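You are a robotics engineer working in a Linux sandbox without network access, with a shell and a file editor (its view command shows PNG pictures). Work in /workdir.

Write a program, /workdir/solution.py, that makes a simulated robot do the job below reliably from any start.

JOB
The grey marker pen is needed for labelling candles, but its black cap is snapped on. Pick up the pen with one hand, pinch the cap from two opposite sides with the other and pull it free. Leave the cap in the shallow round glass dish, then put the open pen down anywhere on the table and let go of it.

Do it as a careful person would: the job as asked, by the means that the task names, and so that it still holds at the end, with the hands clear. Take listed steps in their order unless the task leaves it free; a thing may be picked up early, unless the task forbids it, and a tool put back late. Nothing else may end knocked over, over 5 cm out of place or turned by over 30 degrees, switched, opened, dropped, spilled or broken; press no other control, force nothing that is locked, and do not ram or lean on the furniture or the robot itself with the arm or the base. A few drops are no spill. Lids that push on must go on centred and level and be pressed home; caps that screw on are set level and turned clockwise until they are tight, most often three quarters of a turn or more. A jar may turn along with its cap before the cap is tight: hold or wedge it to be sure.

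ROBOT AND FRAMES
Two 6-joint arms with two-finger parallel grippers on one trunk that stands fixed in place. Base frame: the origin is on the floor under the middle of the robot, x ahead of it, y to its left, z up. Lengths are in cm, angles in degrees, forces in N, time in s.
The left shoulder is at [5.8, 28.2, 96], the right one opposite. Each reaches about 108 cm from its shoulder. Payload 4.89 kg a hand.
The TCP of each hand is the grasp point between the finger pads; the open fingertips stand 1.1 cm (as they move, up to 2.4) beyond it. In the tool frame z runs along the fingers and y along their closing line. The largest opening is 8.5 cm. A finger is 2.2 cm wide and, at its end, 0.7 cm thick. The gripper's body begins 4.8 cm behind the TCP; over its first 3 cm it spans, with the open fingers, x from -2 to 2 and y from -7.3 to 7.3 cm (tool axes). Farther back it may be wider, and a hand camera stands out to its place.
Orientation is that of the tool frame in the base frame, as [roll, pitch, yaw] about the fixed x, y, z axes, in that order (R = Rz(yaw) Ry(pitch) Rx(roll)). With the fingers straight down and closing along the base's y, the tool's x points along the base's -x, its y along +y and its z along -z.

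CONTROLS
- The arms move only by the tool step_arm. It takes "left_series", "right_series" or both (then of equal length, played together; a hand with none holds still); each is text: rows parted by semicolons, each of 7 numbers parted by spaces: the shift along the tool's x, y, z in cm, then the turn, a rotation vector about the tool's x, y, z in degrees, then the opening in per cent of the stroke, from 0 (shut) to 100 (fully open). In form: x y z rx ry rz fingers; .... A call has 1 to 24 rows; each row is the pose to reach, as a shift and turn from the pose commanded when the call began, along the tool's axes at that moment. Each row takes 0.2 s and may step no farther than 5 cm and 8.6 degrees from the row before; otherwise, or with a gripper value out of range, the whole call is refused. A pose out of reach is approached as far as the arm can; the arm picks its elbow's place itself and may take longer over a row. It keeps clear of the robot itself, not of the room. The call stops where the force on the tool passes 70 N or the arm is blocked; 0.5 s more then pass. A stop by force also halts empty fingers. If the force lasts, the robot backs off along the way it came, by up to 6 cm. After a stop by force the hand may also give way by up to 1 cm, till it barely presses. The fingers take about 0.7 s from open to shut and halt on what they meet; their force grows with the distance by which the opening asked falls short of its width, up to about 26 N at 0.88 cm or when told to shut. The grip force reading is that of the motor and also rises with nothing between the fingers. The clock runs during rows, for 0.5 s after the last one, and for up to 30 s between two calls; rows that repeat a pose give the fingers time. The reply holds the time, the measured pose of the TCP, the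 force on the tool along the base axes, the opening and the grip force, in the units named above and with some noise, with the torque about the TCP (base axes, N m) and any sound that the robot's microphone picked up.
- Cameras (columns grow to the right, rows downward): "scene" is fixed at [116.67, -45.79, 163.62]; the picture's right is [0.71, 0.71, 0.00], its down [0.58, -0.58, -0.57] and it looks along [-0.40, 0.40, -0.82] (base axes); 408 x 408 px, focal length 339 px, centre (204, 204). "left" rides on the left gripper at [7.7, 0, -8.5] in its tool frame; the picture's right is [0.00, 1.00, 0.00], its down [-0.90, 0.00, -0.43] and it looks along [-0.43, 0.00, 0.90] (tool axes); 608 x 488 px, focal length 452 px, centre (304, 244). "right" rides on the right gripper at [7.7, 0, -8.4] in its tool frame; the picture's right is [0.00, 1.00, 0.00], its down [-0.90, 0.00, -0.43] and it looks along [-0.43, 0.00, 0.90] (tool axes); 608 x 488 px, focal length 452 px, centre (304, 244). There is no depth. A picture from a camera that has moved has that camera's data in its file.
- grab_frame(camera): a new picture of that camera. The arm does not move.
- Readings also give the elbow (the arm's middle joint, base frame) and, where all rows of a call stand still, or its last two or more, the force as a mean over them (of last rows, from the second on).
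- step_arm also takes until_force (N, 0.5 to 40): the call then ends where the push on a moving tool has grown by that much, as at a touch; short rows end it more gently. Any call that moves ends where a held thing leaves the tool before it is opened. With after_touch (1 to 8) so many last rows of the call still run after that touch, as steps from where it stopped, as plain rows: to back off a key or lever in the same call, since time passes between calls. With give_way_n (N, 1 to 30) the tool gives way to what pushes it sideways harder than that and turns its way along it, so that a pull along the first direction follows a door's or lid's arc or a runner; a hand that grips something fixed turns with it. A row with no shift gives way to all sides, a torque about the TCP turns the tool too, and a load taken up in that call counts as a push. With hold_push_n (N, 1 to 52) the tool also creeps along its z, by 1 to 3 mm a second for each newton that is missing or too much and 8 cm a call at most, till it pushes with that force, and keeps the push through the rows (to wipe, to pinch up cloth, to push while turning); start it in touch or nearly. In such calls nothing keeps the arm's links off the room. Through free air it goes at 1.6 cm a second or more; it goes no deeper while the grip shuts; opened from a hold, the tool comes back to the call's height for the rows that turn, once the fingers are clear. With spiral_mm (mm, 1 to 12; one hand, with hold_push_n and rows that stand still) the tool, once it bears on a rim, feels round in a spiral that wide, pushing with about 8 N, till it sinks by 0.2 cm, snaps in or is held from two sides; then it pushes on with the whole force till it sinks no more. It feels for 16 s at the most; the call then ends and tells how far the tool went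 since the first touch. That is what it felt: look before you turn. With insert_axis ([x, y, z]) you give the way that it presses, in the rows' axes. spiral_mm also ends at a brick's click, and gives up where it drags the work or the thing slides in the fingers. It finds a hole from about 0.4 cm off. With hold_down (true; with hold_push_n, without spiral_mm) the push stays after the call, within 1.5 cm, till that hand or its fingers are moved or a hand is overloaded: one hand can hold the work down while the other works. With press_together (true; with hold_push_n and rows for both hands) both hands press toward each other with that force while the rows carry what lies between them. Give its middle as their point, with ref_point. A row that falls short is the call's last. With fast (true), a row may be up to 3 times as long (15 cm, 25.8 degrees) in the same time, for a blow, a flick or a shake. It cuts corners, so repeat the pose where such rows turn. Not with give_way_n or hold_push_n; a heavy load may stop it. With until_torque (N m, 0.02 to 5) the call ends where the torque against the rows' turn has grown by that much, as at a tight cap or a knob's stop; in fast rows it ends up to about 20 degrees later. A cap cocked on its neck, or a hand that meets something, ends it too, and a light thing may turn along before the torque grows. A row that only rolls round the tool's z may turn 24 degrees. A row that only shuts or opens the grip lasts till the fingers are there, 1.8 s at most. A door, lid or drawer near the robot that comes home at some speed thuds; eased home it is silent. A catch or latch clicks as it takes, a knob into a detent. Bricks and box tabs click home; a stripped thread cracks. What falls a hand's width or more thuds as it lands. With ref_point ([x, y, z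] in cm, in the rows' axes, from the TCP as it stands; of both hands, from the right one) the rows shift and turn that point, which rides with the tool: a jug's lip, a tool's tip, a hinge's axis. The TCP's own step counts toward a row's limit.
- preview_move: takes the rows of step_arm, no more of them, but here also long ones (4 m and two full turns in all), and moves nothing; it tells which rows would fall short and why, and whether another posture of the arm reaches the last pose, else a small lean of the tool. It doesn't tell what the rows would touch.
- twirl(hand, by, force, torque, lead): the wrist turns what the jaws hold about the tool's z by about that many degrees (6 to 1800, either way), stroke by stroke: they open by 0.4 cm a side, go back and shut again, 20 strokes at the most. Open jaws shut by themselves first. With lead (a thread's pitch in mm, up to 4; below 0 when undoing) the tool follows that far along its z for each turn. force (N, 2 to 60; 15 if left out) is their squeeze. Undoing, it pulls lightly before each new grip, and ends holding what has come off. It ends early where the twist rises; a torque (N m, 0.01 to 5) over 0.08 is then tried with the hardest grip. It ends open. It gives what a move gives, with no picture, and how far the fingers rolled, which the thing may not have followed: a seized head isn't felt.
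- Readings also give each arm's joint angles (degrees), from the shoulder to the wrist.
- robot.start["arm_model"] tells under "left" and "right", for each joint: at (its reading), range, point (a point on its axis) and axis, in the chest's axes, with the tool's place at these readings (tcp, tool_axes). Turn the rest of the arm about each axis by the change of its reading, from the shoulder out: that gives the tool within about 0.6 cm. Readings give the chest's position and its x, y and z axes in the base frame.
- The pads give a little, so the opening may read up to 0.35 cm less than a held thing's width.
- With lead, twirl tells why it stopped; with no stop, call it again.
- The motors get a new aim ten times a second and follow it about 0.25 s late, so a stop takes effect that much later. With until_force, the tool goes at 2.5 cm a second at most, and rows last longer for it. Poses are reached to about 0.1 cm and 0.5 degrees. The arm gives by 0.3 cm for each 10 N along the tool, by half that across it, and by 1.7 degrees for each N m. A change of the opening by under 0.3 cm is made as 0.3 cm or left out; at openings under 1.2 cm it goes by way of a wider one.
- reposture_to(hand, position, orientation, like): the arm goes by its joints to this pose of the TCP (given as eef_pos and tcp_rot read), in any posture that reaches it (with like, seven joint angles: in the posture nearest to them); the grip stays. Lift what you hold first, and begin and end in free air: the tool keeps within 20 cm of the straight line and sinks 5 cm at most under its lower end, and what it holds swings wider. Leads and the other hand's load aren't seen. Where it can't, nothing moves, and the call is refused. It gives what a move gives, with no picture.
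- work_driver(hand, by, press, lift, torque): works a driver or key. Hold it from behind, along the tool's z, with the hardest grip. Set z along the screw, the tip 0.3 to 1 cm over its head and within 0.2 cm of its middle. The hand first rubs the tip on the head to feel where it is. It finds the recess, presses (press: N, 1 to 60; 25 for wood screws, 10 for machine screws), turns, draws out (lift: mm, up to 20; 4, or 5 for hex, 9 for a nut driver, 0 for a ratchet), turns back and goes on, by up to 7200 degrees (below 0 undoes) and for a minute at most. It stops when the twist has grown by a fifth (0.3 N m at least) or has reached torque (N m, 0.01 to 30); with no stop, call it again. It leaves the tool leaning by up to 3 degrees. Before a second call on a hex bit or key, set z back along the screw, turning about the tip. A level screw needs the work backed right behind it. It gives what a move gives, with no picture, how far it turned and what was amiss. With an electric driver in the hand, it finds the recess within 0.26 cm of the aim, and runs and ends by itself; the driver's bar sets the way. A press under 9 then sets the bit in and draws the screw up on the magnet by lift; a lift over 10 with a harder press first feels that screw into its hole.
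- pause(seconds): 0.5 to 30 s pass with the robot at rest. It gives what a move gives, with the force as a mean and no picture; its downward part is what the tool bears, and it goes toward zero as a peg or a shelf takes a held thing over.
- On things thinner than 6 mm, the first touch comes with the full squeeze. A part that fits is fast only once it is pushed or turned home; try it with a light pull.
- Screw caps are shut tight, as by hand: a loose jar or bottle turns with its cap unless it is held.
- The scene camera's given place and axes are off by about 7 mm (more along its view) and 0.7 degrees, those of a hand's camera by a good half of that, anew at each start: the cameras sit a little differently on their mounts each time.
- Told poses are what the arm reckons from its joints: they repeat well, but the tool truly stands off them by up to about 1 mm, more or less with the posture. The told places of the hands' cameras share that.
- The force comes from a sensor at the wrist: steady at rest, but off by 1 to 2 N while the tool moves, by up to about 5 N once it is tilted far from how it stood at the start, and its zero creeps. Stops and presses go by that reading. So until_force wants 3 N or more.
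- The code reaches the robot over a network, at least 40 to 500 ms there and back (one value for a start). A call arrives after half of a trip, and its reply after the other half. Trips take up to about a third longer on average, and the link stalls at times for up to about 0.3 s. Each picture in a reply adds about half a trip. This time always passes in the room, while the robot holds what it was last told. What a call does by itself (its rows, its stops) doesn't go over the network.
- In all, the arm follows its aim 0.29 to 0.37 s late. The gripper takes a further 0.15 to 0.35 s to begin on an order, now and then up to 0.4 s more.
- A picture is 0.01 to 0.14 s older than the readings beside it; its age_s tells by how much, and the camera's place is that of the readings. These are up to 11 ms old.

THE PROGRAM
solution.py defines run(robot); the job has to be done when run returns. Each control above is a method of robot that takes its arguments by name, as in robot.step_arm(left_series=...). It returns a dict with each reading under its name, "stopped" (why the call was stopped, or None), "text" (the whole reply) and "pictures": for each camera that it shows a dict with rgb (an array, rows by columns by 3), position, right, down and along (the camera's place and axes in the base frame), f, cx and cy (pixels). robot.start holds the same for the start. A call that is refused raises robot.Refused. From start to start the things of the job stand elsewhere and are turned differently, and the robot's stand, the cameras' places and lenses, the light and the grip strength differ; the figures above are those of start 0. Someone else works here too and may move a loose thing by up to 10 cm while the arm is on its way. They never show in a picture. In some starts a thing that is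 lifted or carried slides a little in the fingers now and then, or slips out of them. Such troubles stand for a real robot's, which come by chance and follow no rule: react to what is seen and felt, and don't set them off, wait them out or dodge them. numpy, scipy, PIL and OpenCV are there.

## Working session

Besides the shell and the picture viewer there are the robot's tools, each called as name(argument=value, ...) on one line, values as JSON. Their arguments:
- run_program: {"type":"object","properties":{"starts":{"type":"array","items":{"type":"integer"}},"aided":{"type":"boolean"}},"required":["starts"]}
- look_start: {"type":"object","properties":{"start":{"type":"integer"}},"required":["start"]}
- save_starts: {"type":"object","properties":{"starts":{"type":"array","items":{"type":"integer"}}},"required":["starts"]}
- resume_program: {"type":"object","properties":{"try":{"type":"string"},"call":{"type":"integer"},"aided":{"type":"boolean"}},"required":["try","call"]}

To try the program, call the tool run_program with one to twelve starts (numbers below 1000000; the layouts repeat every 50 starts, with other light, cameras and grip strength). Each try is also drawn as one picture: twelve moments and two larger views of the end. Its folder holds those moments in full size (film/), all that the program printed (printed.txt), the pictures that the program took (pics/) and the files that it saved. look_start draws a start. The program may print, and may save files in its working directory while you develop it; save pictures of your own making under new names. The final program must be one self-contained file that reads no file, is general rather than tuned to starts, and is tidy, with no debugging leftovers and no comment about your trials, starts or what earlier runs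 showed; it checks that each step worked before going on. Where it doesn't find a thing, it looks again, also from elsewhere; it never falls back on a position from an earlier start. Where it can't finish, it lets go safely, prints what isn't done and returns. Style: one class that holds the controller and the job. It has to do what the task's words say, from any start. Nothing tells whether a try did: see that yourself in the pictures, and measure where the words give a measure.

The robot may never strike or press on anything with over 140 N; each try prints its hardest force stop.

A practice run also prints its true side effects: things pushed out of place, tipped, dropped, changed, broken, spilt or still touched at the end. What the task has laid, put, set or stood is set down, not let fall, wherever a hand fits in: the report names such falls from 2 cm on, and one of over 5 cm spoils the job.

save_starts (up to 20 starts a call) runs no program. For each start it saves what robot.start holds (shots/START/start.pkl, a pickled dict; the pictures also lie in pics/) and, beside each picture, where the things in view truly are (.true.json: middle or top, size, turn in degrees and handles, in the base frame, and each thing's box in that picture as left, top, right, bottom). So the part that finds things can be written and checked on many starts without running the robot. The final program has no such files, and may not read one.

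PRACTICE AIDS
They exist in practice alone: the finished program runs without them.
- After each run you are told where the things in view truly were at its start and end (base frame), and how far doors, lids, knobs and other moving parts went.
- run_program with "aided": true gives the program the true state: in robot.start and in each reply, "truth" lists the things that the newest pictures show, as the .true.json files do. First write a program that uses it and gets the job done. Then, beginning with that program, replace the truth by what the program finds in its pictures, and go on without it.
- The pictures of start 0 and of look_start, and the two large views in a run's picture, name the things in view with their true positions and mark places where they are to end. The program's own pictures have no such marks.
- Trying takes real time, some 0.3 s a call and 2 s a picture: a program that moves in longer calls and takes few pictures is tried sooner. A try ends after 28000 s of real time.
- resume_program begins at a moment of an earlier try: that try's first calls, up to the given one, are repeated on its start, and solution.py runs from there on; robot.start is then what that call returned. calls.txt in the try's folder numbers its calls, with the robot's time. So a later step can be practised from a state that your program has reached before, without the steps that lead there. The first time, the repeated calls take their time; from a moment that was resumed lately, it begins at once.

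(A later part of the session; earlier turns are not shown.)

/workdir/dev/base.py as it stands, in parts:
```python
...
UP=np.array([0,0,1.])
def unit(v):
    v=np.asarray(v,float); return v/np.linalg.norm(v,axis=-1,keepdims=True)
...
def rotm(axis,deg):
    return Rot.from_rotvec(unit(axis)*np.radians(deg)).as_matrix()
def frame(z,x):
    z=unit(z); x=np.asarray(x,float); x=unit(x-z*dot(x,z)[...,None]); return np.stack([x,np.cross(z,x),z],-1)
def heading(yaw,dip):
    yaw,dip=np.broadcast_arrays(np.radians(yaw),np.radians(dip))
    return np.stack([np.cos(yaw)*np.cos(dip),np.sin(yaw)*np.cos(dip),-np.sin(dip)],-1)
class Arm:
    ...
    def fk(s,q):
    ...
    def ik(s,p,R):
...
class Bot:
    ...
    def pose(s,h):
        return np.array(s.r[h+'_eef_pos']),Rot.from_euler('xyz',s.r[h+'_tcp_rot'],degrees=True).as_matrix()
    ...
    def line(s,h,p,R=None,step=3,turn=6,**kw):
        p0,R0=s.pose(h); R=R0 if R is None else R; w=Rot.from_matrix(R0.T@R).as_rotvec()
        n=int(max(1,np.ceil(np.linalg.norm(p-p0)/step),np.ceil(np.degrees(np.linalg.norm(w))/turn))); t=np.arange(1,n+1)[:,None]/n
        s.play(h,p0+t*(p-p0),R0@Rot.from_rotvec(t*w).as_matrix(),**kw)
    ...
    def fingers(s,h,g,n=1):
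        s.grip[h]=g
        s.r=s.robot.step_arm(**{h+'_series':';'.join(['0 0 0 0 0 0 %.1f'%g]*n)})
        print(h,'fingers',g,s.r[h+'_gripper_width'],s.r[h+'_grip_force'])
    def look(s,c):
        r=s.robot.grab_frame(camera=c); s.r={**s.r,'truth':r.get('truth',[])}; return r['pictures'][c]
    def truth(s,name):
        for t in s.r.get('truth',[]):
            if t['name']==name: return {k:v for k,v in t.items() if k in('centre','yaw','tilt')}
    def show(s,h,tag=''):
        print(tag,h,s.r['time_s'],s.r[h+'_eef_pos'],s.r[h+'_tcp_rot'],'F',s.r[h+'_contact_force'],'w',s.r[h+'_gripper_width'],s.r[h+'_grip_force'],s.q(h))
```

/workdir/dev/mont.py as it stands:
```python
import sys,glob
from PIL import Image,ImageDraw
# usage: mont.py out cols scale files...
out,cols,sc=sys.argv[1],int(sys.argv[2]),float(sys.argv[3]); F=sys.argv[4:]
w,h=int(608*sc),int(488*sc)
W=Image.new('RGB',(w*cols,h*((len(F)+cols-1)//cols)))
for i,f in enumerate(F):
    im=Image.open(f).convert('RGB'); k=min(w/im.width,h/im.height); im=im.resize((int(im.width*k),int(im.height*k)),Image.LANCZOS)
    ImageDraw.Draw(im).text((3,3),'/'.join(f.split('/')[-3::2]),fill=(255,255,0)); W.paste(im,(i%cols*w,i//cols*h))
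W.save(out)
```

View /workdir/pics/a.png

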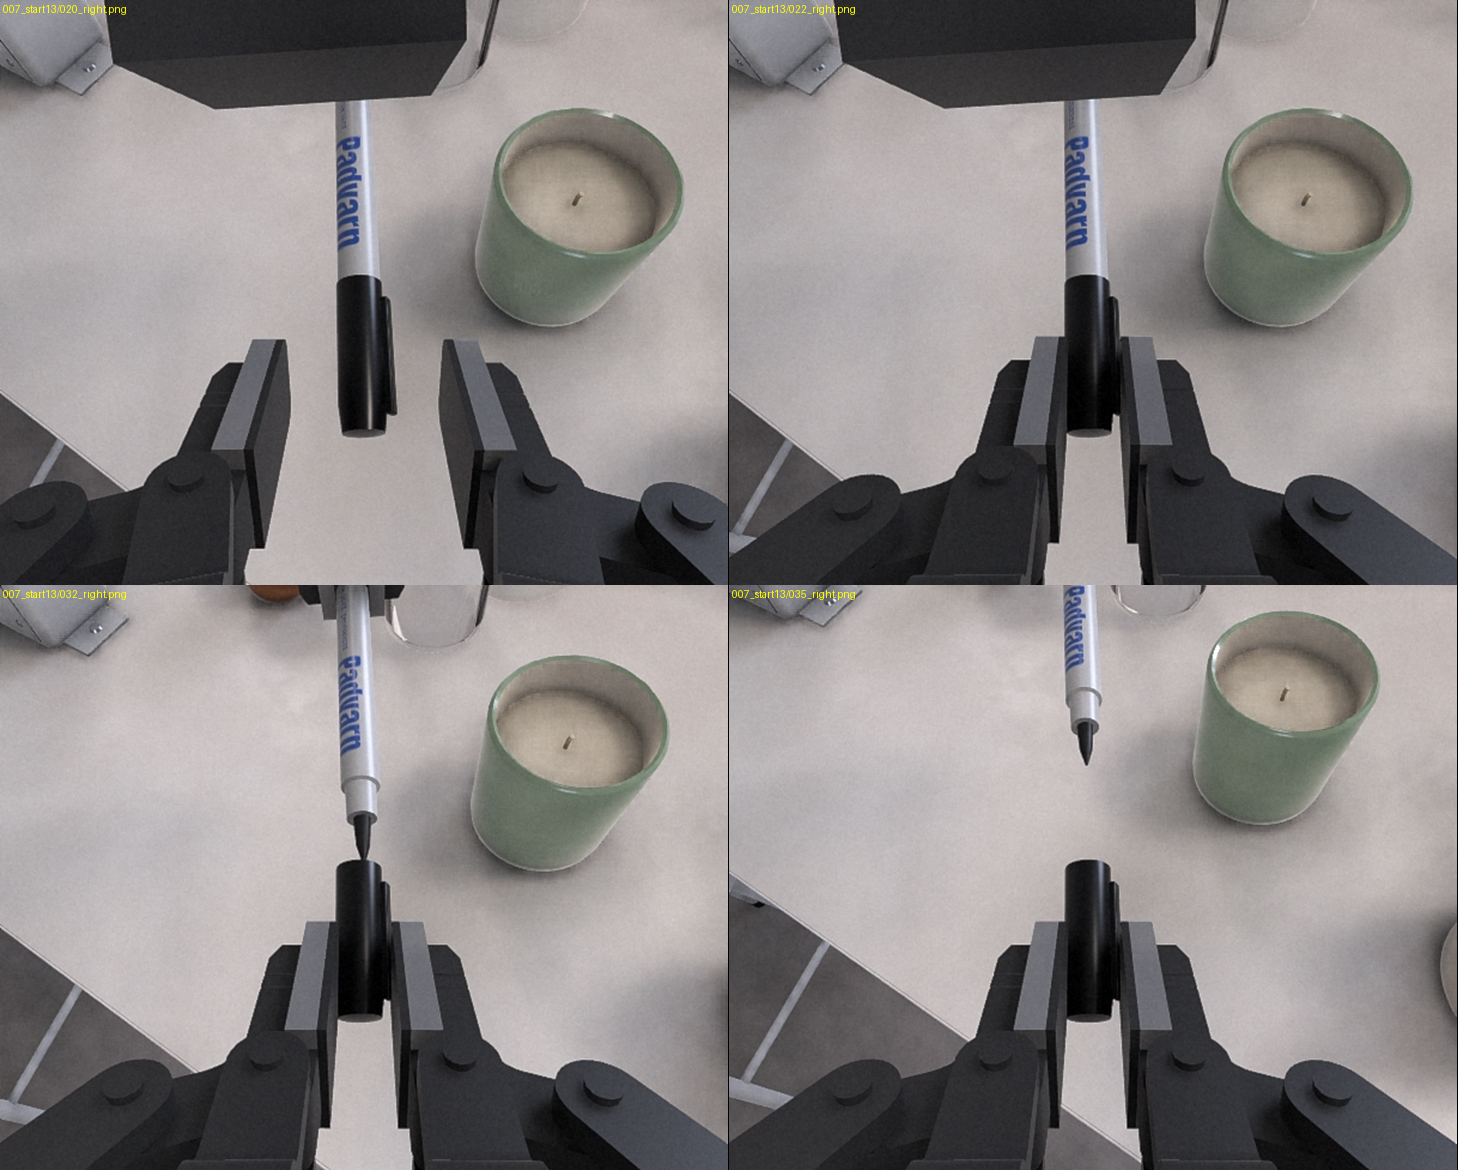

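```bash
cd /workdir; cat > dev/e4.py <<'EOF'
def run(robot):
    b=Bot(robot); b.grip={'left':0,'right':0}
    b.r=robot.pause(seconds=0.5)
    a=heading(35,0)
    pR,R=b.pose('right'); 
    goal=np.array([76.55,3.88,93.85])
    for d in (2.5,1.5,1.0,0.6):
        b.line('right',goal-a*d,R,step=.5); b.show('right')
    b.look('right'); print(b.truth('marker pen'),b.truth('marker cap'))
    b.fingers('right',30); b.look('right'); print(b.truth('marker pen'),b.truth('marker cap'))
    b.line('right',goal-a*7+[0,0,1],R); b.look('right'); print(b.truth('marker pen'),b.truth('marker cap'))
    pL,RL=b.pose('left'); c=np.array([77.8,4.9,92.2]); y=np.cross(UP,a)
    for ang in (10,20,25,30,35,40,45,50,60):
        r=rotm(y,-ang); b.line('left',c+r@(pL-c)+np.array([0,0,-1]),r@RL); b.look('right'); print(ang,b.r['left_eef_pos'],b.truth('marker pen'),b.truth('marker cap'))
EOF
cat dev/base.py dev/e4.py > solution.py
```

```text
(no output)
```

resume_program(try="007_start13", call=28, aided=true)

```text
start 13: the program ran to its end; ended at 52 s after 28 calls; force stops 0; side effects: marker is still touched; picture: runs/008_start13/film.png
truly, at the start (base frame, cm): marker pen middle [92.0, 2.2, 85.0], turned 0.0 degrees; glass dish middle [105.0, -24.9, 76.7], turned -90.0 degrees; round scale tare key middle [76.4, -27.7, 77.8], slid to -0.0 (shut 0.0, open 0.1); round scale power key middle [76.2, -36.2, 77.8], slid to -0.0 (shut 0.0, open 0.1); round scale middle [82.7, -32.1, 76.9], turned -92.0 degrees; tall steel jug middle [85.7, -13.6, 82.1], turned -29.0 degrees; marker cap middle [91.9, 8.0, 85.0], turned 0.0 degrees
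truly, at the end (base frame, cm): marker pen middle [82.1, 7.7, 95.1], turned 111.0 degrees; glass dish middle [105.0, -24.9, 76.7], turned -90.0 degrees; marker cap middle [75.7, -0.7, 76.5], turned -32.0 degrees; candle middle [92.0, 3.0, 80.3], turned -90.0 degrees; tall steel jug middle [85.7, -13.6, 82.1], turned -29.0 degrees; small clear jar middle [103.2, 16.2, 80.3], turned -90.0 degrees; wick holder middle [100.6, -14.7, 86.5], turned -78.0 degrees; wooden pot middle [101.1, 28.4, 79.0], turned -90.0 degrees; round scale tare key middle [76.4, -27.7, 77.8], slid to -0.0 (shut 0.0, open 0.1); white candle jar middle [111.4, 13.5, 81.1], turned -90.0 degrees; wick middle [100.5, -14.5, 84.5], turned -90.0 degrees; grey candle jar middle [100.5, -14.5, 81.1], turned -90.0 degrees; round scale middle [82.7, -32.1, 76.9], turned -92.0 degrees; round scale power key middle [76.2, -36.2, 77.8], slid to -0.0 (shut 0.0, open 0.1); laminated recipe card middle [118.6, -11.5, 83.8], turned -90.0 degrees; card stand middle [97.0, -29.8, 77.7], turned -34.0 degrees
truly, parts that move: round scale tare key slides from 0 (shut) to 1 (open) mm: -0 at the start, -0 to -0 on the way, -0 at the end; round scale power key slides from 0 (shut) to 1 (open) mm: -0 at the start, -0 to -0 on the way, -0 at the end
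, -0.2, -0.5] w 1.27 33.8 [ 20.4  40.2  92.7 182.   78.9 174.6]
 right 38.3 [75.78, 3.31, 93.94] [-175.2, -49.9, 28.6] F [-0.3, -0.1, -0.5] w 1.27 34.3 [ 20.5  40.6  91.6 181.4  79.  174.7]
 right 39.2 [76.03, 3.49, 93.81] [-175.2, -49.9, 28.6] F [-0.5, -0.1, -0.6] w 1.27 33.8 [ 20.6  41.1  91.  181.2  79.1 174.7]
{'centre': [83.1, 8.6, 92.1], 'yaw': 125.0, 'tilt': 89} {'centre': [77.8, 4.8, 92.2], 'yaw': 124.0, 'tilt': 89}
right fingers 30 2.55 0.1
{'centre': [83.1, 8.6, 92.1], 'yaw': 125.0, 'tilt': 89} {'centre': [77.9, 4.9, 92.0], 'yaw': 118.0, 'tilt': 100}
{'centre': [83.1, 8.5, 92.1], 'yaw': 125.0, 'tilt': 89} {'centre': [77.9, 4.8, 92.0], 'yaw': 118.0, 'tilt': 100}
10 [86.71, 11.06, 94.08] {'centre': [83.0, 8.5, 92.2], 'yaw': 121.0, 'tilt': 99} {'centre': [77.8, 4.9, 91.0], 'yaw': 114.0, 'tilt': 110}
20 [86.22, 10.71, 95.99] {'centre': [82.9, 8.4, 93.3], 'yaw': 117.0, 'tilt': 109} {'centre': [78.0, 4.9, 91.0], 'yaw': 109.0, 'tilt': 120}
25 [85.83, 10.32, 96.83] {'centre': [82.7, 8.1, 93.9], 'yaw': 116.0, 'tilt': 114} {'centre': [77.9, 4.8, 91.0], 'yaw': 108.0, 'tilt': 125}
30 [85.43, 10.18, 97.66] {'centre': [82.5, 8.1, 94.3], 'yaw': 114.0, 'tilt': 119} {'centre': [77.9, 4.9, 91.0], 'yaw': 106.0, 'tilt': 130}
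35 [84.9, 9.79, 98.43] {'centre': [82.2, 7.9, 94.8], 'yaw': 112.0, 'tilt': 124} {'centre': [74.6, 1.0, 78.1], 'yaw': -141.0, 'tilt': 29}
  >> left hand out of reach, approached as far as the arm can: row 1 (row 1: the arm would meet the other arm; short by 0.4 cm and 2.0 degrees)
40 [84.63, 9.51, 98.82] {'centre': [82.1, 7.7, 95.1], 'yaw': 111.0, 'tilt': 127} {'centre': [75.7, -0.7, 76.5], 'yaw': -32.0, 'tilt': 90}
  >> left hand out of reach, approached as far as the arm can: row 1 (row 1: the arm would meet the other arm; short by 0.7 cm and 4.0 degrees)
45 [84.64, 9.52, 98.85] {'centre': [82.1, 7.7, 95.1], 'yaw': 111.0, 'tilt': 127} {'centre': [75.7, -0.7, 76.5], 'yaw': -32.0, 'tilt': 90}
  >> left hand out of reach, approached as far as the arm can: row 1 (row 1: the arm would meet the other arm; short by 0.8 cm and 4.0 degrees)
50 [84.64, 9.52, 98.84] {'centre': [82.1, 7.7, 95.1], 'yaw': 111.0, 'tilt': 127} {'centre': [75.7, -0.7, 76.5], 'yaw': -32.0, 'tilt': 90}
  >> left hand out of reach, approached as far as the arm can: row 1 (row 1: the arm would meet the other arm; short by 1.1 cm and 6.0 degrees)
60 [84.64, 9.52, 98.84] {'centre': [82.1, 7.7, 95.1], 'yaw': 111.0, 'tilt': 127} {'centre': [75.7, -0.7, 76.5], 'yaw': -32.0, 'tilt': 90}
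```

```bash
cd /workdir; cat >> dev/base.py <<'EOF'
    def both(s,Q):
        q0={h:s.q(h) for h in Q}
        for n in range(1,200):
            F={h:s.arm[h].fk(q0[h]+(Q[h]-q0[h])*np.linspace(0,1,n+1)[:,None]) for h in Q}
            if all(np.linalg.norm(np.diff(P,axis=0),axis=1).max()<4 and Rot.from_matrix(Rs[1:]@Rs[:-1].transpose(0,2,1)).magnitude().max()<np.radians(7.5) for P,Rs,_ in F.values()): break
        for i in range(1,n+1,20):
            kw={}
            for h in Q:
                p0,R0=s.pose(h)
                rows=[np.r_[R0.T@(p-p0),Rot.from_matrix(R0.T@R).as_rotvec(degrees=True),s.grip[h]] for p,R in zip(F[h][0][i:i+20],F[h][1][i:i+20])]
                kw[h+'_series']=';'.join(' '.join('%.3f'%v for v in r) for r in rows)
            s.r=s.robot.step_arm(**kw)
            for l in s.r['text'].split('\n'):
                if not l.startswith(('left_','right_','chest','time_s')) and 'joints allow' not in l: print('  >>',l)
EOF
cat > dev/e5.py <<'EOF'
# x y z yaw dip roll
SURVEY={'right':[(72,-14,112,0,90,0),(72,-26,112,0,90,0),(72,-38,112,0,90,0),(84,-44,114,0,65,90),(84,-44,112,0,62,165),(84,-32,112,0,62,165),(84,-20,112,0,62,165),(84,-8,112,10,62,165),
                 (96,-10,110,10,58,165),(97,-21,110,5,58,165),(97,-32,110,0,58,165),(97,-43,110,0,58,165)],
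        'left':[(72,28,112,0,90,0),(72,17,112,0,90,0),(72,6,112,0,90,0),(82,2,112,-15,80,-40),(92,4,110,-15,65,-80),(84,12,110,-10,70,-80),(76,22,110,-10,80,-80),(84,34,110,-10,70,-80),
                (94,32,110,-10,62,-80),(94,22,110,-10,62,-80),(94,12,110,-15,62,-80),(86,4,108,-15,70,-80)]}
def survey_q(arm,v):
    z=heading(v[3],v[4]); R=frame(z,heading(v[3],v[4]+90)); q,sl=arm.ik(np.array(v[:3],float),R); q[5]=v[5]
    return q,sl
def run(robot):
    b=Bot(robot)
    for k in range(12):
        b.both({h:survey_q(b.arm[h],SURVEY[h][k])[0] for h in SURVEY})
        b.look('left'); b.look('right')
EOF
cat dev/base.py dev/e5.py > solution.py; python3 - <<'EOF'
exec(open('/workdir/solution.py').read())
d=pickle.load(open('/workdir/shots/0/start.pkl','rb'))
for h in SURVEY:
    a=Arm(d,h)
    for v in SURVEY[h]:
        q,sl=survey_q(a,v); p,R,L=a.fk(q); print(h,q,'%.1f'%sl,L[1],p+R@[7.7,0,-8.5],R@[-.43,0,.9])
EOF
```

```text
right [12.22 30.21 54.69 84.9  90.    0.  ] 9.1 [ 65.06 -29.21 136.2 ] [ 64.47 -15.63 120.5 ] [ 0.42  0.09 -0.9 ]
right [ 2.25 24.17 63.73 87.9  90.    0.  ] 12.3 [ 62.53 -39.78 136.2 ] [ 64.31 -26.3  120.5 ] [ 0.43  0.02 -0.9 ]
right [-8.22 21.47 67.57 89.04 90.    0.  ] 13.8 [ 60.19 -49.83 136.2 ] [ 64.38 -36.9  120.5 ] [ 0.43 -0.06 -0.9 ]
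right [-13.09  25.42  68.35 118.2   84.51  90.  ] 14.1 [ 61.87 -54.99 131.8 ] [ 81.85 -36.47 122.37] [ 0.3  -0.42 -0.85]
right [-13.31  24.57  74.05 125.97  83.79 165.  ] 16.4 [ 60.91 -54.99 128.77] [ 86.8  -43.57 123.11] [ 0.04 -0.02 -1.  ]
right [ -2.94  25.67  72.57 126.21  88.62 165.  ] 15.8 [ 63.13 -44.93 128.68] [ 86.65 -30.35 123.04] [ 0.05 -0.09 -0.99]
right [  7.26  29.71  66.44 123.96  93.4  165.  ] 13.3 [ 65.56 -34.41 128.7 ] [ 86.34 -17.19 122.87] [ 0.07 -0.16 -0.98]
right [ 15.19  35.82  56.76 120.48  92.43 165.  ] 9.8 [ 67.79 -25.22 128.69] [ 85.93  -5.04 122.91] [ 0.09 -0.13 -0.98]
right [ 11.75  53.94  29.88 115.81  90.92 165.  ] 2.8 [ 77.79 -27.07 125.23] [ 97.35  -7.54 121.12] [ 0.15 -0.1  -0.98]
right [  4.7   48.7   39.57 120.27  89.84 165.  ] 4.8 [ 76.87 -36.17 125.22] [ 98.63 -18.89 121.15] [ 0.13 -0.1  -0.98]
right [ -2.5   44.89  46.39 123.25  88.68 165.  ] 6.6 [ 75.12 -45.02 125.23] [ 98.86 -30.28 121.19] [ 0.12 -0.1  -0.99]
right [-10.6   43.64  48.49 123.69  84.41 165.  ] 7.2 [ 73.33 -54.6  125.29] [ 98.99 -42.2  121.27] [ 0.11 -0.04 -0.99]
left [ 0.52 23.5  64.7  88.2  90.    0.  ] 12.7 [ 62.12  41.49 136.2 ] [ 64.3   28.07 120.5 ] [ 0.43 -0.   -0.9 ]
left [ 9.8  28.37 57.52 85.88 90.    0.  ] 10.1 [ 64.43  31.91 136.2 ] [ 64.41  18.31 120.5 ] [ 0.42 -0.07 -0.9 ]
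left [18.34 36.43 44.74 81.17 90.    0.  ] 6.1 [ 66.73  21.87 136.2 ] [ 64.69   8.42 120.5 ] [ 0.41 -0.14 -0.9 ]
left [ 18.98  52.04  20.19  82.2   90.69 -40.  ] 1.3 [ 72.99  18.96 134.1 ] [ 76.68   8.95 119.41] [ 0.37 -0.41 -0.83]
left [ 15.72  56.61  21.13 102.73  90.31 -80.  ] 1.4 [ 77.03  22.   127.71] [ 89.4   12.56 117.18] [ 0.32 -0.52 -0.79]
left [ 12.01  37.16  53.63 110.78  90.69 -80.  ] 8.8 [ 69.45  28.5  129.32] [ 81.46  20.19 117.62] [ 0.29 -0.48 -0.82]
left [  5.05  25.53  67.74 103.24  89.14 -80.  ] 13.8 [ 63.23  36.94 132.1 ] [ 73.92  29.92 118.03] [ 0.19 -0.46 -0.87]
left [ -5.64  28.71  66.9  114.93  84.71 -80.  ] 13.5 [ 65.14  47.84 129.43] [ 79.37  41.92 116.89] [ 0.4  -0.47 -0.78]
left [ -4.03  41.19  50.55 119.03  83.47 -80.  ] 7.8 [ 73.01  46.72 126.78] [ 88.75  40.15 116.13] [ 0.49 -0.49 -0.72]
left [  3.43  44.35  45.18 117.38  86.92 -80.  ] 6.3 [ 74.79  37.88 126.7 ] [ 89.53  30.31 116.52] [ 0.45 -0.5  -0.74]
left [  9.91  50.2   34.69 112.79  87.61 -80.  ] 3.7 [ 76.63  29.66 126.69] [ 90.43  20.67 116.6 ] [ 0.39 -0.54 -0.74]
left [ 16.88  46.39  40.67 107.04  90.64 -80.  ] 5.1 [ 72.9   21.69 127.32] [ 84.16  12.38 115.61] [ 0.24 -0.51 -0.82]
```

run_program(starts=[6])

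```text
start 6: the program ran to its end; ended at 28 s after 36 calls; force stops 0; side effects: none; picture: runs/009_start6/film.png
truly, at the start (base frame, cm): marker pen middle [102.0, 2.2, 85.0], turned 0.0 degrees; glass dish middle [120.5, -2.2, 76.7], turned 165.0 degrees; round scale tare key middle [86.4, -27.7, 77.8], slid to -0.0 (shut 0.0, open 0.1); round scale power key middle [86.2, -36.2, 77.8], slid to -0.0 (shut 0.0, open 0.1)
truly, at the end (base frame, cm): marker pen middle [102.0, 2.2, 85.0], turned 0.0 degrees; glass dish middle [120.5, -2.2, 76.7], turned 165.0 degrees; bar spoon middle [97.1, -48.9, 88.8], turned -116.0 degrees; marker cap middle [101.9, 8.0, 85.0], turned 0.0 degrees; wick holder middle [109.6, -53.8, 86.5], turned -128.0 degrees; small steel jug middle [96.1, -54.2, 81.1], turned 67.0 degrees; wick middle [109.2, -54.4, 84.2], turned -90.0 degrees; candle middle [102.0, 3.0, 80.3], turned -90.0 degrees; glass beaker middle [108.6, -45.4, 79.6], turned -80.0 degrees; tall steel jug middle [95.7, -13.6, 82.1], turned -29.0 degrees; white candle jar middle [109.1, -54.4, 81.1], turned -90.0 degrees; round scale power key middle [86.2, -36.2, 77.8], slid to -0.0 (shut 0.0, open 0.1); round scale middle [92.7, -32.1, 76.9], turned -92.0 degrees; thermometer trigger middle [112.5, -36.7, 77.9], slid to -0.0 (shut 0.0, open 0.5); infrared thermometer middle [112.4, -41.7, 77.9], turned -90.0 degrees; card stand middle [107.0, -29.8, 77.7], turned -34.0 degrees
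truly, parts that move: round scale tare key slides from 0 (shut) to 1 (open) mm: -0 at the start, -0 to -0 on the way, -0 at the end; round scale power key slides from 0 (shut) to 1 (open) mm: -0 at the start, -0 to -0 on the way, -0 at the end; thermometer trigger slides from 0 (shut) to 5 (open) mm: -0 at the start, -0 to -0 on the way, -0 at the end
```

```bash
cd /workdir; python3 dev/mont.py pics/a.png 6 0.5 $(ls runs/009_start6/pics/*right.png | grep -v 000_) $(ls runs/009_start6/pics/*left.png | grep -v 000_)
```

```text
(no output)
```

View /workdir/pics/a.png

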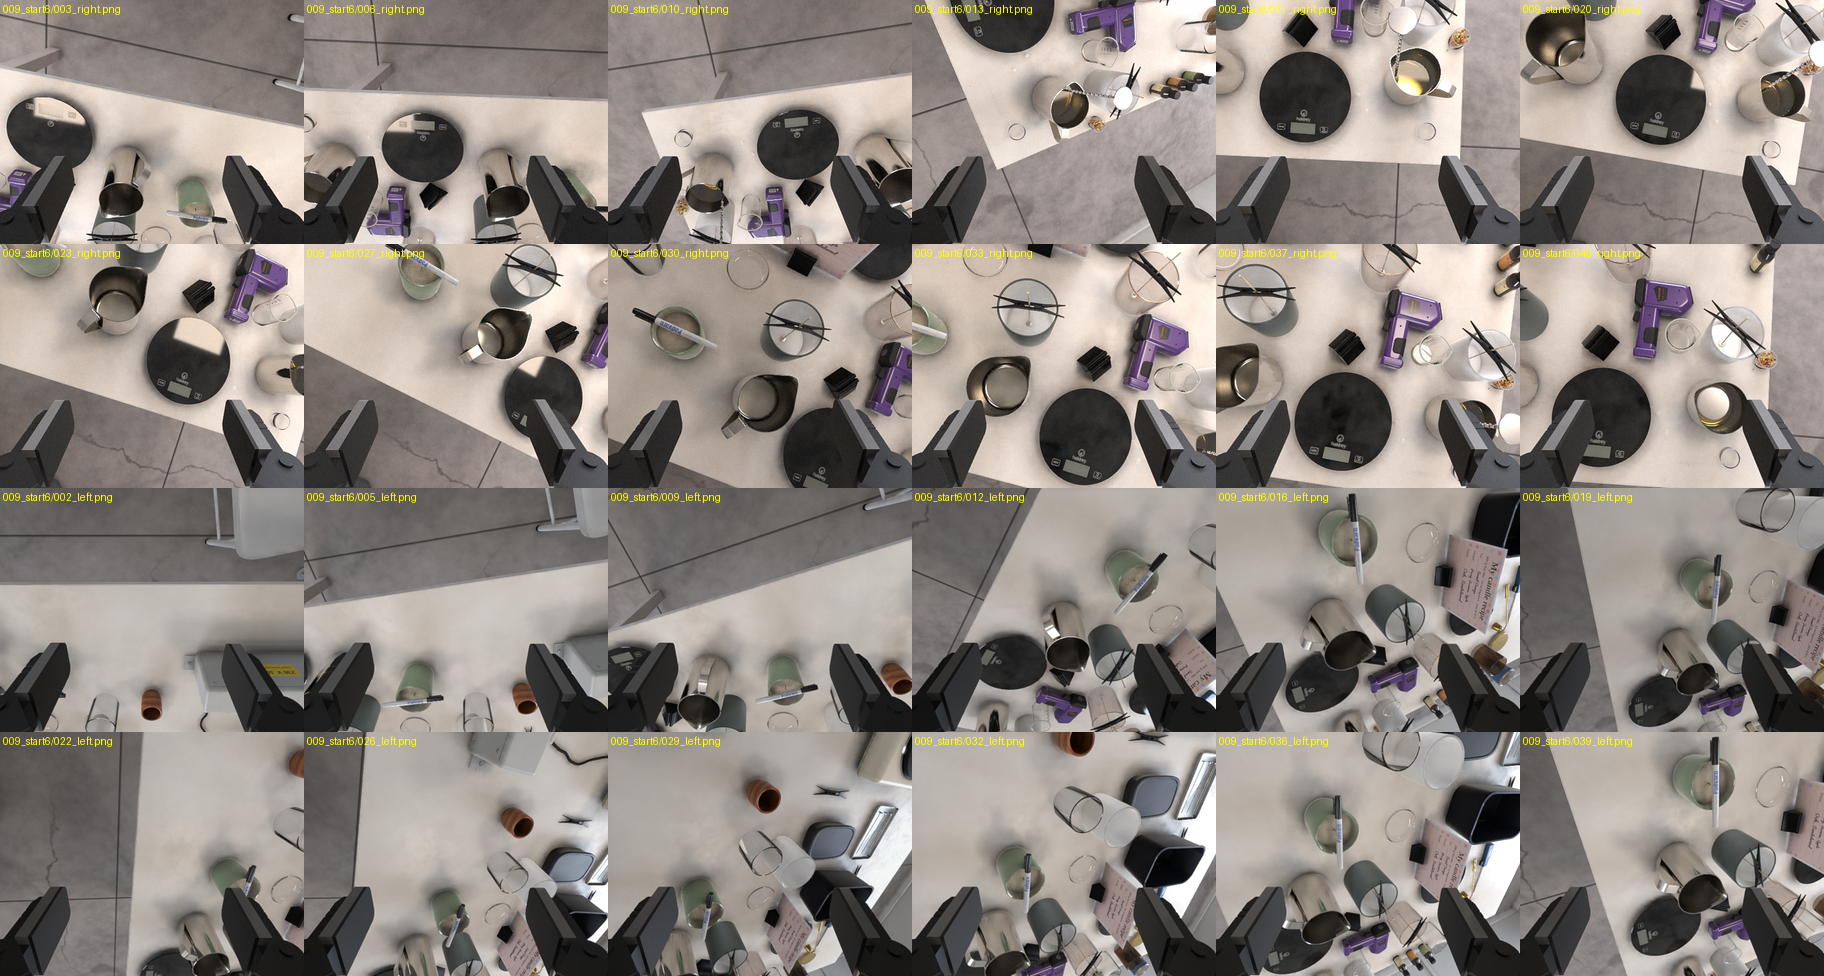

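```bash
cd /workdir; cat > dev/e5.py <<'EOF'
SURVEY={'right':[((68,-14,120),(98,-12),0),((68,-27,120),(98,-24),0),((68,-40,120),(98,-38),0),((80,-40,121),(102,-36),90),
                 ((86,-42,120),(104,-38),165),((86,-31,120),(104,-28),165),((86,-20,120),(104,-18),165),((86,-9,120),(104,-6),165),
                 ((97,-9,119),(112,-5),165),((97,-20,119),(112,-17),165),((97,-31,119),(112,-27),165),((97,-42,119),(110,-38),165)],
        'left':[((68,30,120),(94,24),0),((68,19,120),(94,12),0),((68,8,120),(96,2),0),((79,7,118),(100,0),-40),
                ((90,10,117),(104,0),-80),((82,18,117),(98,6),-80),((76,28,117),(92,14),-80),((84,38,117),(98,24),-80),
                ((94,36,117),(106,20),-80),((94,26,117),(106,10),-80),((92,17,116),(106,2),-80),((84,10,114),(98,2),-80)]}
def view_q(arm,c,t,roll):
    c=np.array(c,float); want=unit(np.array([t[0],t[1],80.])-c); R=frame(want,-UP+[-.3,0,0])
    for k in range(12):
        q,sl=arm.ik(c-R@[7.7,0,-8.5],R); q[5]=roll; R=arm.fk(q)[1]
        R=Rot.from_rotvec(np.cross(R@[-.284,0,.956],want)).as_matrix()@R
    return q,sl
def run(robot):
    b=Bot(robot)
    for k in range(12):
        b.both({h:view_q(b.arm[h],*SURVEY[h][k])[0] for h in SURVEY})
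        b.look('left'); b.look('right')
EOF
cat dev/base.py dev/e5.py > solution.py; python3 - <<'EOF'
exec(open('/workdir/solution.py').read())
d=pickle.load(open('/workdir/shots/0/start.pkl','rb'))
for h in SURVEY:
    a=Arm(d,h)
    for v in SURVEY[h]:
        q,sl=view_q(a,*v); p,R,L=a.fk(q); print(h,q.round(),'%.1f'%sl,L[1],p)
EOF
```

```text
right [ 15.  29.  60. 109.  97.   0.] 11.1 [ 63.69 -27.07 133.89] [ 78.03 -12.43 114.66]
right [  1.  21.  71. 113.  87.   0.] 15.3 [ 60.57 -41.35 133.9 ] [ 78.16 -26.41 114.72]
right [-13.  19.  75. 112.  79.   0.] 16.8 [ 57.25 -54.21 133.86] [ 78.08 -40.78 114.58]
right [-21.  24.  80. 129.  59.  90.] 19.0 [ 57.82 -61.61 125.4 ] [ 83.65 -43.79 110.81]
right [-14.  25.  85. 149.  74. 165.] 21.6 [ 59.18 -55.41 120.49] [ 85.74 -41.55 108.54]
right [ -5.  26.  84. 150.  79. 165.] 21.0 [ 61.39 -47.09 120.38] [ 85.85 -31.37 108.54]
right [  4.  29.  79. 149.  84. 165.] 18.8 [ 63.83 -38.34 120.49] [ 86.   -21.16 108.59]
right [ 12.  34.  72. 146.  86. 165.] 15.4 [ 66.38 -29.69 120.51] [ 86.22 -10.45 108.63]
right [ 10.  51.  43. 131.  84. 165.] 5.6 [ 77.03 -29.81 120.55] [ 96.58 -10.12 107.59]
right [  3.  45.  53. 135.  82. 165.] 8.6 [ 74.76 -38.58 120.65] [ 96.37 -20.88 107.58]
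right [ -5.  42.  59. 137.  78. 165.] 10.5 [ 72.61 -47.59 120.6 ] [ 96.23 -31.14 107.56]
right [-12.  41.  59. 133.  76. 165.] 10.5 [ 70.82 -55.94 121.83] [ 95.6  -41.57 107.63]
left [ -4.  21.  71. 108.  80.   0.] 15.0 [ 60.54  45.56 134.27] [ 77.76  29.22 114.03]
left [  8.  26.  64. 107.  86.   0.] 12.5 [ 63.18  34.36 134.28] [ 77.68  17.06 114.17]
left [ 19.  33.  53. 105.  94.   0.] 8.6 [ 65.1   21.97 134.08] [ 77.69   5.35 114.46]
left [ 22.  54.  21.  93. 103. -40.] 1.4 [ 73.31  14.83 130.33] [ 85.73   1.08 110.84]
left [ 19.  68.   0.  89.  99. -80.] -1.0 [ 77.67  17.74 126.81] [ 91.62   3.   108.14]
left [ 14.  39.  54. 117.  96. -80.] 9.0 [ 69.61  25.59 127.12] [ 85.11  10.3  109.08]
left [  7.  26.  73. 121.  90. -80.] 16.1 [ 62.77  35.43 128.24] [ 79.56  19.93 109.67]
left [ -2.  37.  53. 107.  86. -80.] 8.6 [ 70.74  44.43 129.95] [ 87.9   29.99 109.78]
left [ -1.  65.   0.  80.  84. -80.] -1.3 [ 80.18  43.36 130.21] [ 96.16  27.55 109.43]
left [  6.  66.   0.  83.  86. -80.] -1.7 [ 80.23  34.42 129.27] [ 95.26  17.65 109.15]
left [ 12.  65.   4.  92.  90. -80.] 0.1 [ 79.63  25.7  127.26] [ 94.71   8.63 108.64]
left [ 21.  49.  42. 113. 102. -80.] 5.5 [ 72.55  17.09 123.41] [ 86.72   3.02 105.32]
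```

run_program(starts=[0,4,7,9,11,16,18,2], aided=true)

```text
start 0: the program ran to its end; ended at 37 s after 36 calls; force stops 0; side effects: none; picture: runs/010_start0/film.png
truly, at the start (base frame, cm): marker pen middle [97.0, 7.2, 85.0], turned 0.0 degrees; glass dish middle [117.0, -17.2, 76.7], turned -83.0 degrees; round scale tare key middle [81.4, -22.7, 77.8], slid to -0.0 (shut 0.0, open 0.1); round scale power key middle [81.2, -31.2, 77.8], slid to -0.0 (shut 0.0, open 0.1)
truly, at the end (base frame, cm): marker pen middle [97.0, 7.2, 85.0], turned 0.0 degrees; glass dish middle [117.0, -17.2, 76.7], turned -83.0 degrees; bar spoon middle [92.1, -43.9, 88.8], turned -116.0 degrees; wick holder middle [104.6, -48.8, 86.5], turned -128.0 degrees; marker cap middle [96.9, 13.0, 85.0], turned 0.0 degrees; tall steel jug middle [90.7, -8.6, 82.1], turned -29.0 degrees; wick middle [104.2, -49.4, 84.2], turned -90.0 degrees; candle middle [97.0, 8.0, 80.3], turned -90.0 degrees; small steel jug middle [91.1, -49.2, 81.1], turned 67.0 degrees; glass beaker middle [103.6, -40.4, 79.6], turned -80.0 degrees; wick holder middle [105.6, -9.7, 86.5], turned -78.0 degrees; white candle jar middle [104.1, -49.4, 81.1], turned -90.0 degrees; wick middle [105.5, -9.5, 84.5], turned -90.0 degrees; infrared thermometer middle [107.4, -36.7, 77.9], turned -90.0 degrees; thermometer trigger middle [107.5, -31.7, 77.9], slid to -0.0 (shut 0.0, open 0.5); dried flower middle [101.7, -57.3, 78.7], turned 168.0 degrees
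truly, parts that move: round scale tare key slides from 0 (shut) to 1 (open) mm: -0 at the start, -0 to -0 on the way, -0 at the end; round scale power key slides from 0 (shut) to 1 (open) mm: -0 at the start, -0 to -0 on the way, -0 at the end; thermometer trigger slides from 0 (shut) to 5 (open) mm: -0 at the start, -0 to -0 on the way, -0 at the end

start 4: the program ran to its end; ended at 41 s after 36 calls; force stops 0; side effects: none; picture: runs/010_start4/film.png
truly, at the start (base frame, cm): marker pen middle [102.0, 7.2, 85.0], turned 0.0 degrees; glass dish middle [122.3, -15.7, 76.7], turned -99.0 degrees
truly, at the end (base frame, cm): marker pen middle [102.0, 7.2, 85.0], turned 0.0 degrees; glass dish middle [122.3, -15.7, 76.7], turned -99.0 degrees; bar spoon middle [97.1, -43.9, 88.8], turned -116.0 degrees; wick holder middle [109.6, -48.8, 86.5], turned -128.0 degrees; marker cap middle [101.9, 13.0, 85.0], turned 0.0 degrees; small steel jug middle [96.1, -49.2, 81.1], turned 67.0 degrees; tall steel jug middle [95.7, -8.6, 82.1], turned -29.0 degrees; wick middle [109.2, -49.4, 84.2], turned -90.0 degrees; candle middle [102.0, 8.0, 80.3], turned -90.0 degrees; glass beaker middle [108.6, -40.4, 79.6], turned -80.0 degrees; white candle jar middle [109.1, -49.4, 81.1], turned -90.0 degrees; wick holder middle [110.6, -9.7, 86.5], turned -78.0 degrees; round scale power key middle [86.2, -31.2, 77.8], slid to -0.0 (shut 0.0, open 0.1); shallow plastic cup middle [86.8, -52.1, 77.1], turned -90.0 degrees; round scale middle [92.7, -27.1, 76.9], turned -92.0 degrees; dried flower middle [106.7, -57.3, 78.7], turned 168.0 degrees
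truly, parts that move: round scale tare key slides from 0 (shut) to 1 (open) mm: -0 at the start, -0 to -0 on the way, -0 at the end; round scale power key slides from 0 (shut) to 1 (open) mm: -0 at the start, -0 to -0 on the way, -0 at the end; thermometer trigger slides from 0 (shut) to 5 (open) mm: -0 at the start, -0 to -0 on the way, -0 at the end

start 7: the program ran to its end; ended at 37 s after 36 calls; force stops 0; side effects: none; picture: runs/010_start7/film.png
truly, at the start (base frame, cm): marker pen middle [97.0, 2.2, 85.0], turned 0.0 degrees; glass dish middle [110.0, -0.9, 76.7], turned -128.0 degrees; round scale tare key middle [81.4, -27.7, 77.8], slid to -0.0 (shut 0.0, open 0.1); round scale power key middle [81.2, -36.2, 77.8], slid to -0.0 (shut 0.0, open 0.1); bar spoon middle [92.1, -48.9, 88.8], turned -116.0 degrees; round scale middle [87.7, -32.1, 76.9], turned -92.0 degrees; tall steel jug middle [90.7, -13.6, 82.1], turned -29.0 degrees; marker cap middle [96.9, 8.0, 85.0], turned 0.0 degrees; shallow plastic cup middle [81.8, -57.1, 77.1], turned -90.0 degrees; small steel jug middle [91.1, -54.2, 81.1], turned 67.0 degrees
truly, at the end (base frame, cm): marker pen middle [97.0, 2.2, 85.0], turned 0.0 degrees; glass dish middle [110.0, -0.9, 76.7], turned -128.0 degrees; bar spoon middle [92.1, -48.9, 88.8], turned -116.0 degrees; marker cap middle [96.9, 8.0, 85.0], turned 0.0 degrees; wick holder middle [104.6, -53.8, 86.5], turned -128.0 degrees; candle middle [97.0, 3.0, 80.3], turned -90.0 degrees; wick middle [104.2, -54.4, 84.2], turned -90.0 degrees; glass beaker middle [103.6, -45.4, 79.6], turned -80.0 degrees; small steel jug middle [91.1, -54.2, 81.1], turned 67.0 degrees; tall steel jug middle [90.7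, -13.6, 82.1], turned -29.0 degrees; white candle jar middle [104.1, -54.4, 81.1], turned -90.0 degrees; wick holder middle [105.6, -14.7, 86.5], turned -78.0 degrees; thermometer trigger middle [107.5, -36.7, 77.9], slid to -0.0 (shut 0.0, open 0.5); infrared thermometer middle [107.4, -41.7, 77.9], turned -90.0 degrees; round scale middle [87.7, -32.1, 76.9], turned -92.0 degrees; card stand middle [102.0, -29.8, 77.7], turned -34.0 degrees
truly, parts that move: round scale tare key slides from 0 (shut) to 1 (open) mm: -0 at the start, -0 to -0 on the way, -0 at the end; round scale power key slides from 0 (shut) to 1 (open) mm: -0 at the start, -0 to -0 on the way, -0 at the end; thermometer trigger slides from 0 (shut) to 5 (open) mm: -0 at the start, -0 to -0 on the way, -0 at the end

start 9: the program ran to its end; ended at 39 s after 36 calls; force stops 0; side effects: none; picture: runs/010_start9/film.png
truly, at the start (base frame, cm): marker pen middle [102.0, 2.2, 85.0], turned 0.0 degrees; glass dish middle [119.0, -0.2, 76.7], turned -135.0 degrees; round scale tare key middle [86.4, -27.7, 77.8], slid to -0.0 (shut 0.0, open 0.1); round scale power key middle [86.2, -36.2, 77.8], slid to -0.0 (shut 0.0, open 0.1); round scale middle [92.7, -32.1, 76.9], turned -92.0 degrees
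truly, at the end (base frame, cm): marker pen middle [102.0, 2.2, 85.0], turned 0.0 degrees; glass dish middle [119.0, -0.2, 76.7], turned -135.0 degrees; bar spoon middle [97.1, -48.9, 88.8], turned -116.0 degrees; marker cap middle [101.9, 8.0, 85.0], turned 0.0 degrees; wick holder middle [109.6, -53.8, 86.5], turned -128.0 degrees; small steel jug middle [96.1, -54.2, 81.1], turned 67.0 degrees; candle middle [102.0, 3.0, 80.3], turned -90.0 degrees; tall steel jug middle [95.7, -13.6, 82.1], turned -29.0 degrees; glass beaker middle [108.6, -45.4, 79.6], turned -80.0 degrees; wick middle [109.2, -54.4, 84.2], turned -90.0 degrees; round scale power key middle [86.2, -36.2, 77.8], slid to -0.0 (shut 0.0, open 0.1); round scale middle [92.7, -32.1, 76.9], turned -92.0 degrees; white candle jar middle [109.1, -54.4, 81.1], turned -90.0 degrees; round scale tare key middle [86.4, -27.7, 77.8], slid to -0.0 (shut 0.0, open 0.1); card stand middle [107.0, -29.8, 77.7], turned -34.0 degrees; thermometer trigger middle [112.5, -36.7, 77.9], slid to -0.0 (shut 0.0, open 0.5)
truly, parts that move: round scale tare key slides from 0 (shut) to 1 (open) mm: -0 at the start, -0 to -0 on the way, -0 at the end; round scale power key slides from 0 (shut) to 1 (open) mm: -0 at the start, -0 to -0 on the way, -0 at the end; thermometer trigger slides from 0 (shut) to 5 (open) mm: -0 at the start, -0 to -0 on the way, -0 at the end

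start 11: the program ran to its end; ended at 28 s after 36 calls; force stops 0; side effects: none; picture: runs/010_start11/film.png
truly, at the start (base frame, cm): marker pen middle [102.0, 7.2, 85.0], turned 0.0 degrees; glass dish middle [115.0, -19.9, 76.7], turned -90.0 degrees; round scale tare key middle [86.4, -22.7, 77.8], slid to -0.0 (shut 0.0, open 0.1); marker cap middle [101.9, 13.0, 85.0], turned 0.0 degrees; round scale power key middle [86.2, -31.2, 77.8], slid to -0.0 (shut 0.0, open 0.1)
truly, at the end (base frame, cm): marker pen middle [102.0, 7.2, 85.0], turned 0.0 degrees; glass dish middle [115.0, -19.9, 76.7], turned -90.0 degrees; bar spoon middle [97.1, -43.9, 88.8], turned -116.0 degrees; wick holder middle [109.6, -48.8, 86.5], turned -128.0 degrees; marker cap middle [101.9, 13.0, 85.0], turned 0.0 degrees; small steel jug middle [96.1, -49.2, 81.1], turned 67.0 degrees; tall steel jug middle [95.7, -8.6, 82.1], turned -29.0 degrees; wick middle [109.2, -49.4, 84.2], turned -90.0 degrees; candle middle [102.0, 8.0, 80.3], turned -90.0 degrees; glass beaker middle [108.6, -40.4, 79.6], turned -80.0 degrees; white candle jar middle [109.1, -49.4, 81.1], turned -90.0 degrees; wick holder middle [110.6, -9.7, 86.5], turned -78.0 degrees; round scale power key middle [86.2, -31.2, 77.8], slid to -0.0 (shut 0.0, open 0.1); shallow plastic cup middle [86.8, -52.1, 77.1], turned -90.0 degrees; round scale middle [92.7, -27.1, 76.9], turned -92.0 degrees; dried flower middle [106.7, -57.3, 78.7], turned 168.0 degrees
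truly, parts that move: round scale tare key slides from 0 (shut) to 1 (open) mm: -0 at the start, -0 to -0 on the way, -0 at the end; round scale power key slides from 0 (shut) to 1 (open) mm: -0 at the start, -0 to -0 on the way, -0 at the end; thermometer trigger slides from 0 (shut) to 5 (open) mm: -0 at the start, -0 to -0 on the way, -0 at the end

start 16: the program ran to its end; ended at 41 s after 36 calls; force stops 0; side effects: none; picture: runs/010_start16/film.png
truly, at the start (base frame, cm): marker pen middle [97.0, -2.8, 85.0], turned 0.0 degrees; glass dish middle [110.0, -29.9, 76.7], turned -90.0 degrees; round scale tare key middle [81.4, -32.7, 77.8], slid to -0.0 (shut 0.0, open 0.1); round scale power key middle [81.2, -41.2, 77.8], slid to -0.0 (shut 0.0, open 0.1); round scale middle [87.7, -37.1, 76.9], turned -92.0 degrees; tall steel jug middle [90.7, -18.6, 82.1], turned -29.0 degrees
truly, at the end (base frame, cm): marker pen middle [97.0, -2.8, 85.0], turned 0.0 degrees; glass dish middle [110.0, -29.9, 76.7], turned -90.0 degrees; marker cap middle [96.9, 3.0, 85.0], turned 0.0 degrees; candle middle [97.0, -2.0, 80.3], turned -90.0 degrees; wick holder middle [104.6, -58.8, 86.5], turned -128.0 degrees; glass beaker middle [103.6, -50.4, 79.6], turned -80.0 degrees; card stand middle [102.0, -34.8, 77.7], turned -34.0 degrees; round scale middle [87.7, -37.1, 76.9], turned -92.0 degrees; thermometer trigger middle [107.5, -41.7, 77.9], slid to -0.0 (shut 0.0, open 0.5); wick holder middle [105.6, -19.7, 86.5], turned -78.0 degrees; small steel jug middle [91.1, -59.2, 81.1], turned 67.0 degrees; wick middle [104.2, -59.4, 84.2], turned -90.0 degrees; wick holder middle [119.2, -38.8, 85.6], turned -116.0 degrees;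 infrared thermometer middle [107.4, -46.7, 77.9], turned -90.0 degrees; tall steel jug middle [90.7, -18.6, 82.1], turned -29.0 degrees; white candle jar middle [104.1, -59.4, 81.1], turned -90.0 degrees
truly, parts that move: round scale tare key slides from 0 (shut) to 1 (open) mm: -0 at the start, -0 to -0 on the way, -0 at the end; round scale power key slides from 0 (shut) to 1 (open) mm: -0 at the start, -0 to -0 on the way, -0 at the end; thermometer trigger slides from 0 (shut) to 5 (open) mm: -0 at the start, -0 to -0 on the way, -0 at the end

start 18: the program ran to its end; ended at 28 s after 36 calls; force stops 0; side effects: none; picture: runs/010_start18/film.png
truly, at the start (base frame, cm): marker pen middle [92.0, -2.8, 85.0], turned 0.0 degrees; glass dish middle [105.0, -29.9, 76.7], turned -90.0 degrees; round scale tare key middle [76.4, -32.7, 77.8], slid to -0.0 (shut 0.0, open 0.1); round scale power key middle [76.2, -41.2, 77.8], slid to -0.0 (shut 0.0, open 0.1); round scale middle [82.7, -37.1, 76.9], turned -92.0 degrees; tall steel jug middle [85.7, -18.6, 82.1], turned -29.0 degrees
truly, at the end (base frame, cm): marker pen middle [92.0, -2.8, 85.0], turned 0.0 degrees; glass dish middle [105.0, -29.9, 76.7], turned -90.0 degrees; marker cap middle [91.9, 3.0, 85.0], turned 0.0 degrees; candle middle [92.0, -2.0, 80.3], turned -90.0 degrees; wick holder middle [99.6, -58.8, 86.5], turned -128.0 degrees; wick holder middle [114.2, -38.8, 85.6], turned -116.0 degrees; glass beaker middle [98.6, -50.4, 79.6], turned -80.0 degrees; thermometer trigger middle [102.5, -41.7, 77.9], slid to -0.0 (shut 0.0, open 0.5); wick holder middle [100.6, -19.7, 86.5], turned -78.0 degrees; card stand middle [97.0, -34.8, 77.7], turned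 -34.0 degrees; wick middle [99.2, -59.4, 84.2], turned -90.0 degrees; infrared thermometer middle [102.4, -46.7, 77.9], turned -90.0 degrees; wick middle [114.1, -38.8, 84.4], turned -90.0 degrees; small clear jar middle [103.2, 11.2, 80.3], turned -90.0 degrees; tall steel jug middle [85.7, -18.6, 82.1], turned -29.0 degrees; small steel jug middle [86.1, -59.2, 81.1], turned 67.0 degrees
truly, parts that move: round scale tare key slides from 0 (shut) to 1 (open) mm: -0 at the start, -0 to -0 on the way, -0 at the end; round scale power key slides from 0 (shut) to 1 (open) mm: -0 at the start, -0 to -0 on the way, -0 at the end; thermometer trigger slides from 0 (shut) to 5 (open) mm: -0 at the start, -0 to -0 on the way, -0 at the end

start 2: the program ran to its end; ended at 28 s after 36 calls; force stops 0; side effects: none; picture: runs/010_start2/film.png
truly, at the start (base frame, cm): marker pen middle [92.0, 2.2, 85.0], turned 0.0 degrees; glass dish middle [106.1, -3.2, 76.7], turned 0.0 degrees; bar spoon middle [87.1, -48.9, 88.8], turned -116.0 degrees; round scale power key middle [76.2, -36.2, 77.8], slid to -0.0 (shut 0.0, open 0.1); round scale tare key middle [76.4, -27.7, 77.8], slid to -0.0 (shut 0.0, open 0.1); round scale middle [82.7, -32.1, 76.9], turned -92.0 degrees; small steel jug middle [86.1, -54.2, 81.1], turned 67.0 degrees; marker cap middle [91.9, 8.0, 85.0], turned 0.0 degrees; shallow plastic cup middle [76.8, -57.1, 77.1], turned -90.0 degrees; tall steel jug middle [85.7, -13.6, 82.1], turned -29.0 degrees; card stand middle [97.0, -29.8, 77.7], turned -34.0 degrees; wick holder middle [99.6, -53.8, 86.5], turned -128.0 degrees; glass beaker middle [98.6, -45.4, 79.6], turned -80.0 degrees; candle middle [92.0, 3.0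, 80.3], turned -90.0 degrees; wooden pot middle [101.1, 28.4, 79.0], turned -90.0 degrees; wick middle [99.2, -54.4, 84.2], turned -90.0 degrees
truly, at the end (base frame, cm): marker pen middle [92.0, 2.2, 85.0], turned 0.0 degrees; glass dish middle [106.1, -3.2, 76.7], turned 0.0 degrees; bar spoon middle [87.1, -48.9, 88.8], turned -116.0 degrees; marker cap middle [91.9, 8.0, 85.0], turned 0.0 degrees; wick holder middle [99.6, -53.8, 86.5], turned -128.0 degrees; candle middle [92.0, 3.0, 80.3], turned -90.0 degrees; wick middle [99.2, -54.4, 84.2], turned -90.0 degrees; glass beaker middle [98.6, -45.4, 79.6], turned -80.0 degrees; wick holder middle [100.6, -14.7, 86.5], turned -78.0 degrees; tall steel jug middle [85.7, -13.6, 82.1], turned -29.0 degrees; wick holder middle [114.2, -33.8, 85.6], turned -116.0 degrees; white candle jar middle [99.1, -54.4, 81.1], turned -90.0 degrees; thermometer trigger middle [102.5, -36.7, 77.9], slid to -0.0 (shut 0.0, open 0.5); small steel jug middle [86.1, -54.2, 81.1], turned 67.0 degrees; infrared thermometer middle [102.4, -41.7, 77.9], turned -90.0 degrees; wick middle [100.5, -14.5, 84.5], turned -90.0 degrees
truly, parts that move: round scale power key slides from 0 (shut) to 1 (open) mm: -0 at the start, -0 to -0 on the way, -0 at the end; round scale tare key slides from 0 (shut) to 1 (open) mm: -0 at the start, -0 to -0 on the way, -0 at the end; thermometer trigger slides from 0 (shut) to 5 (open) mm: -0 at the start, -0 to -0 on the way, -0 at the end
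```

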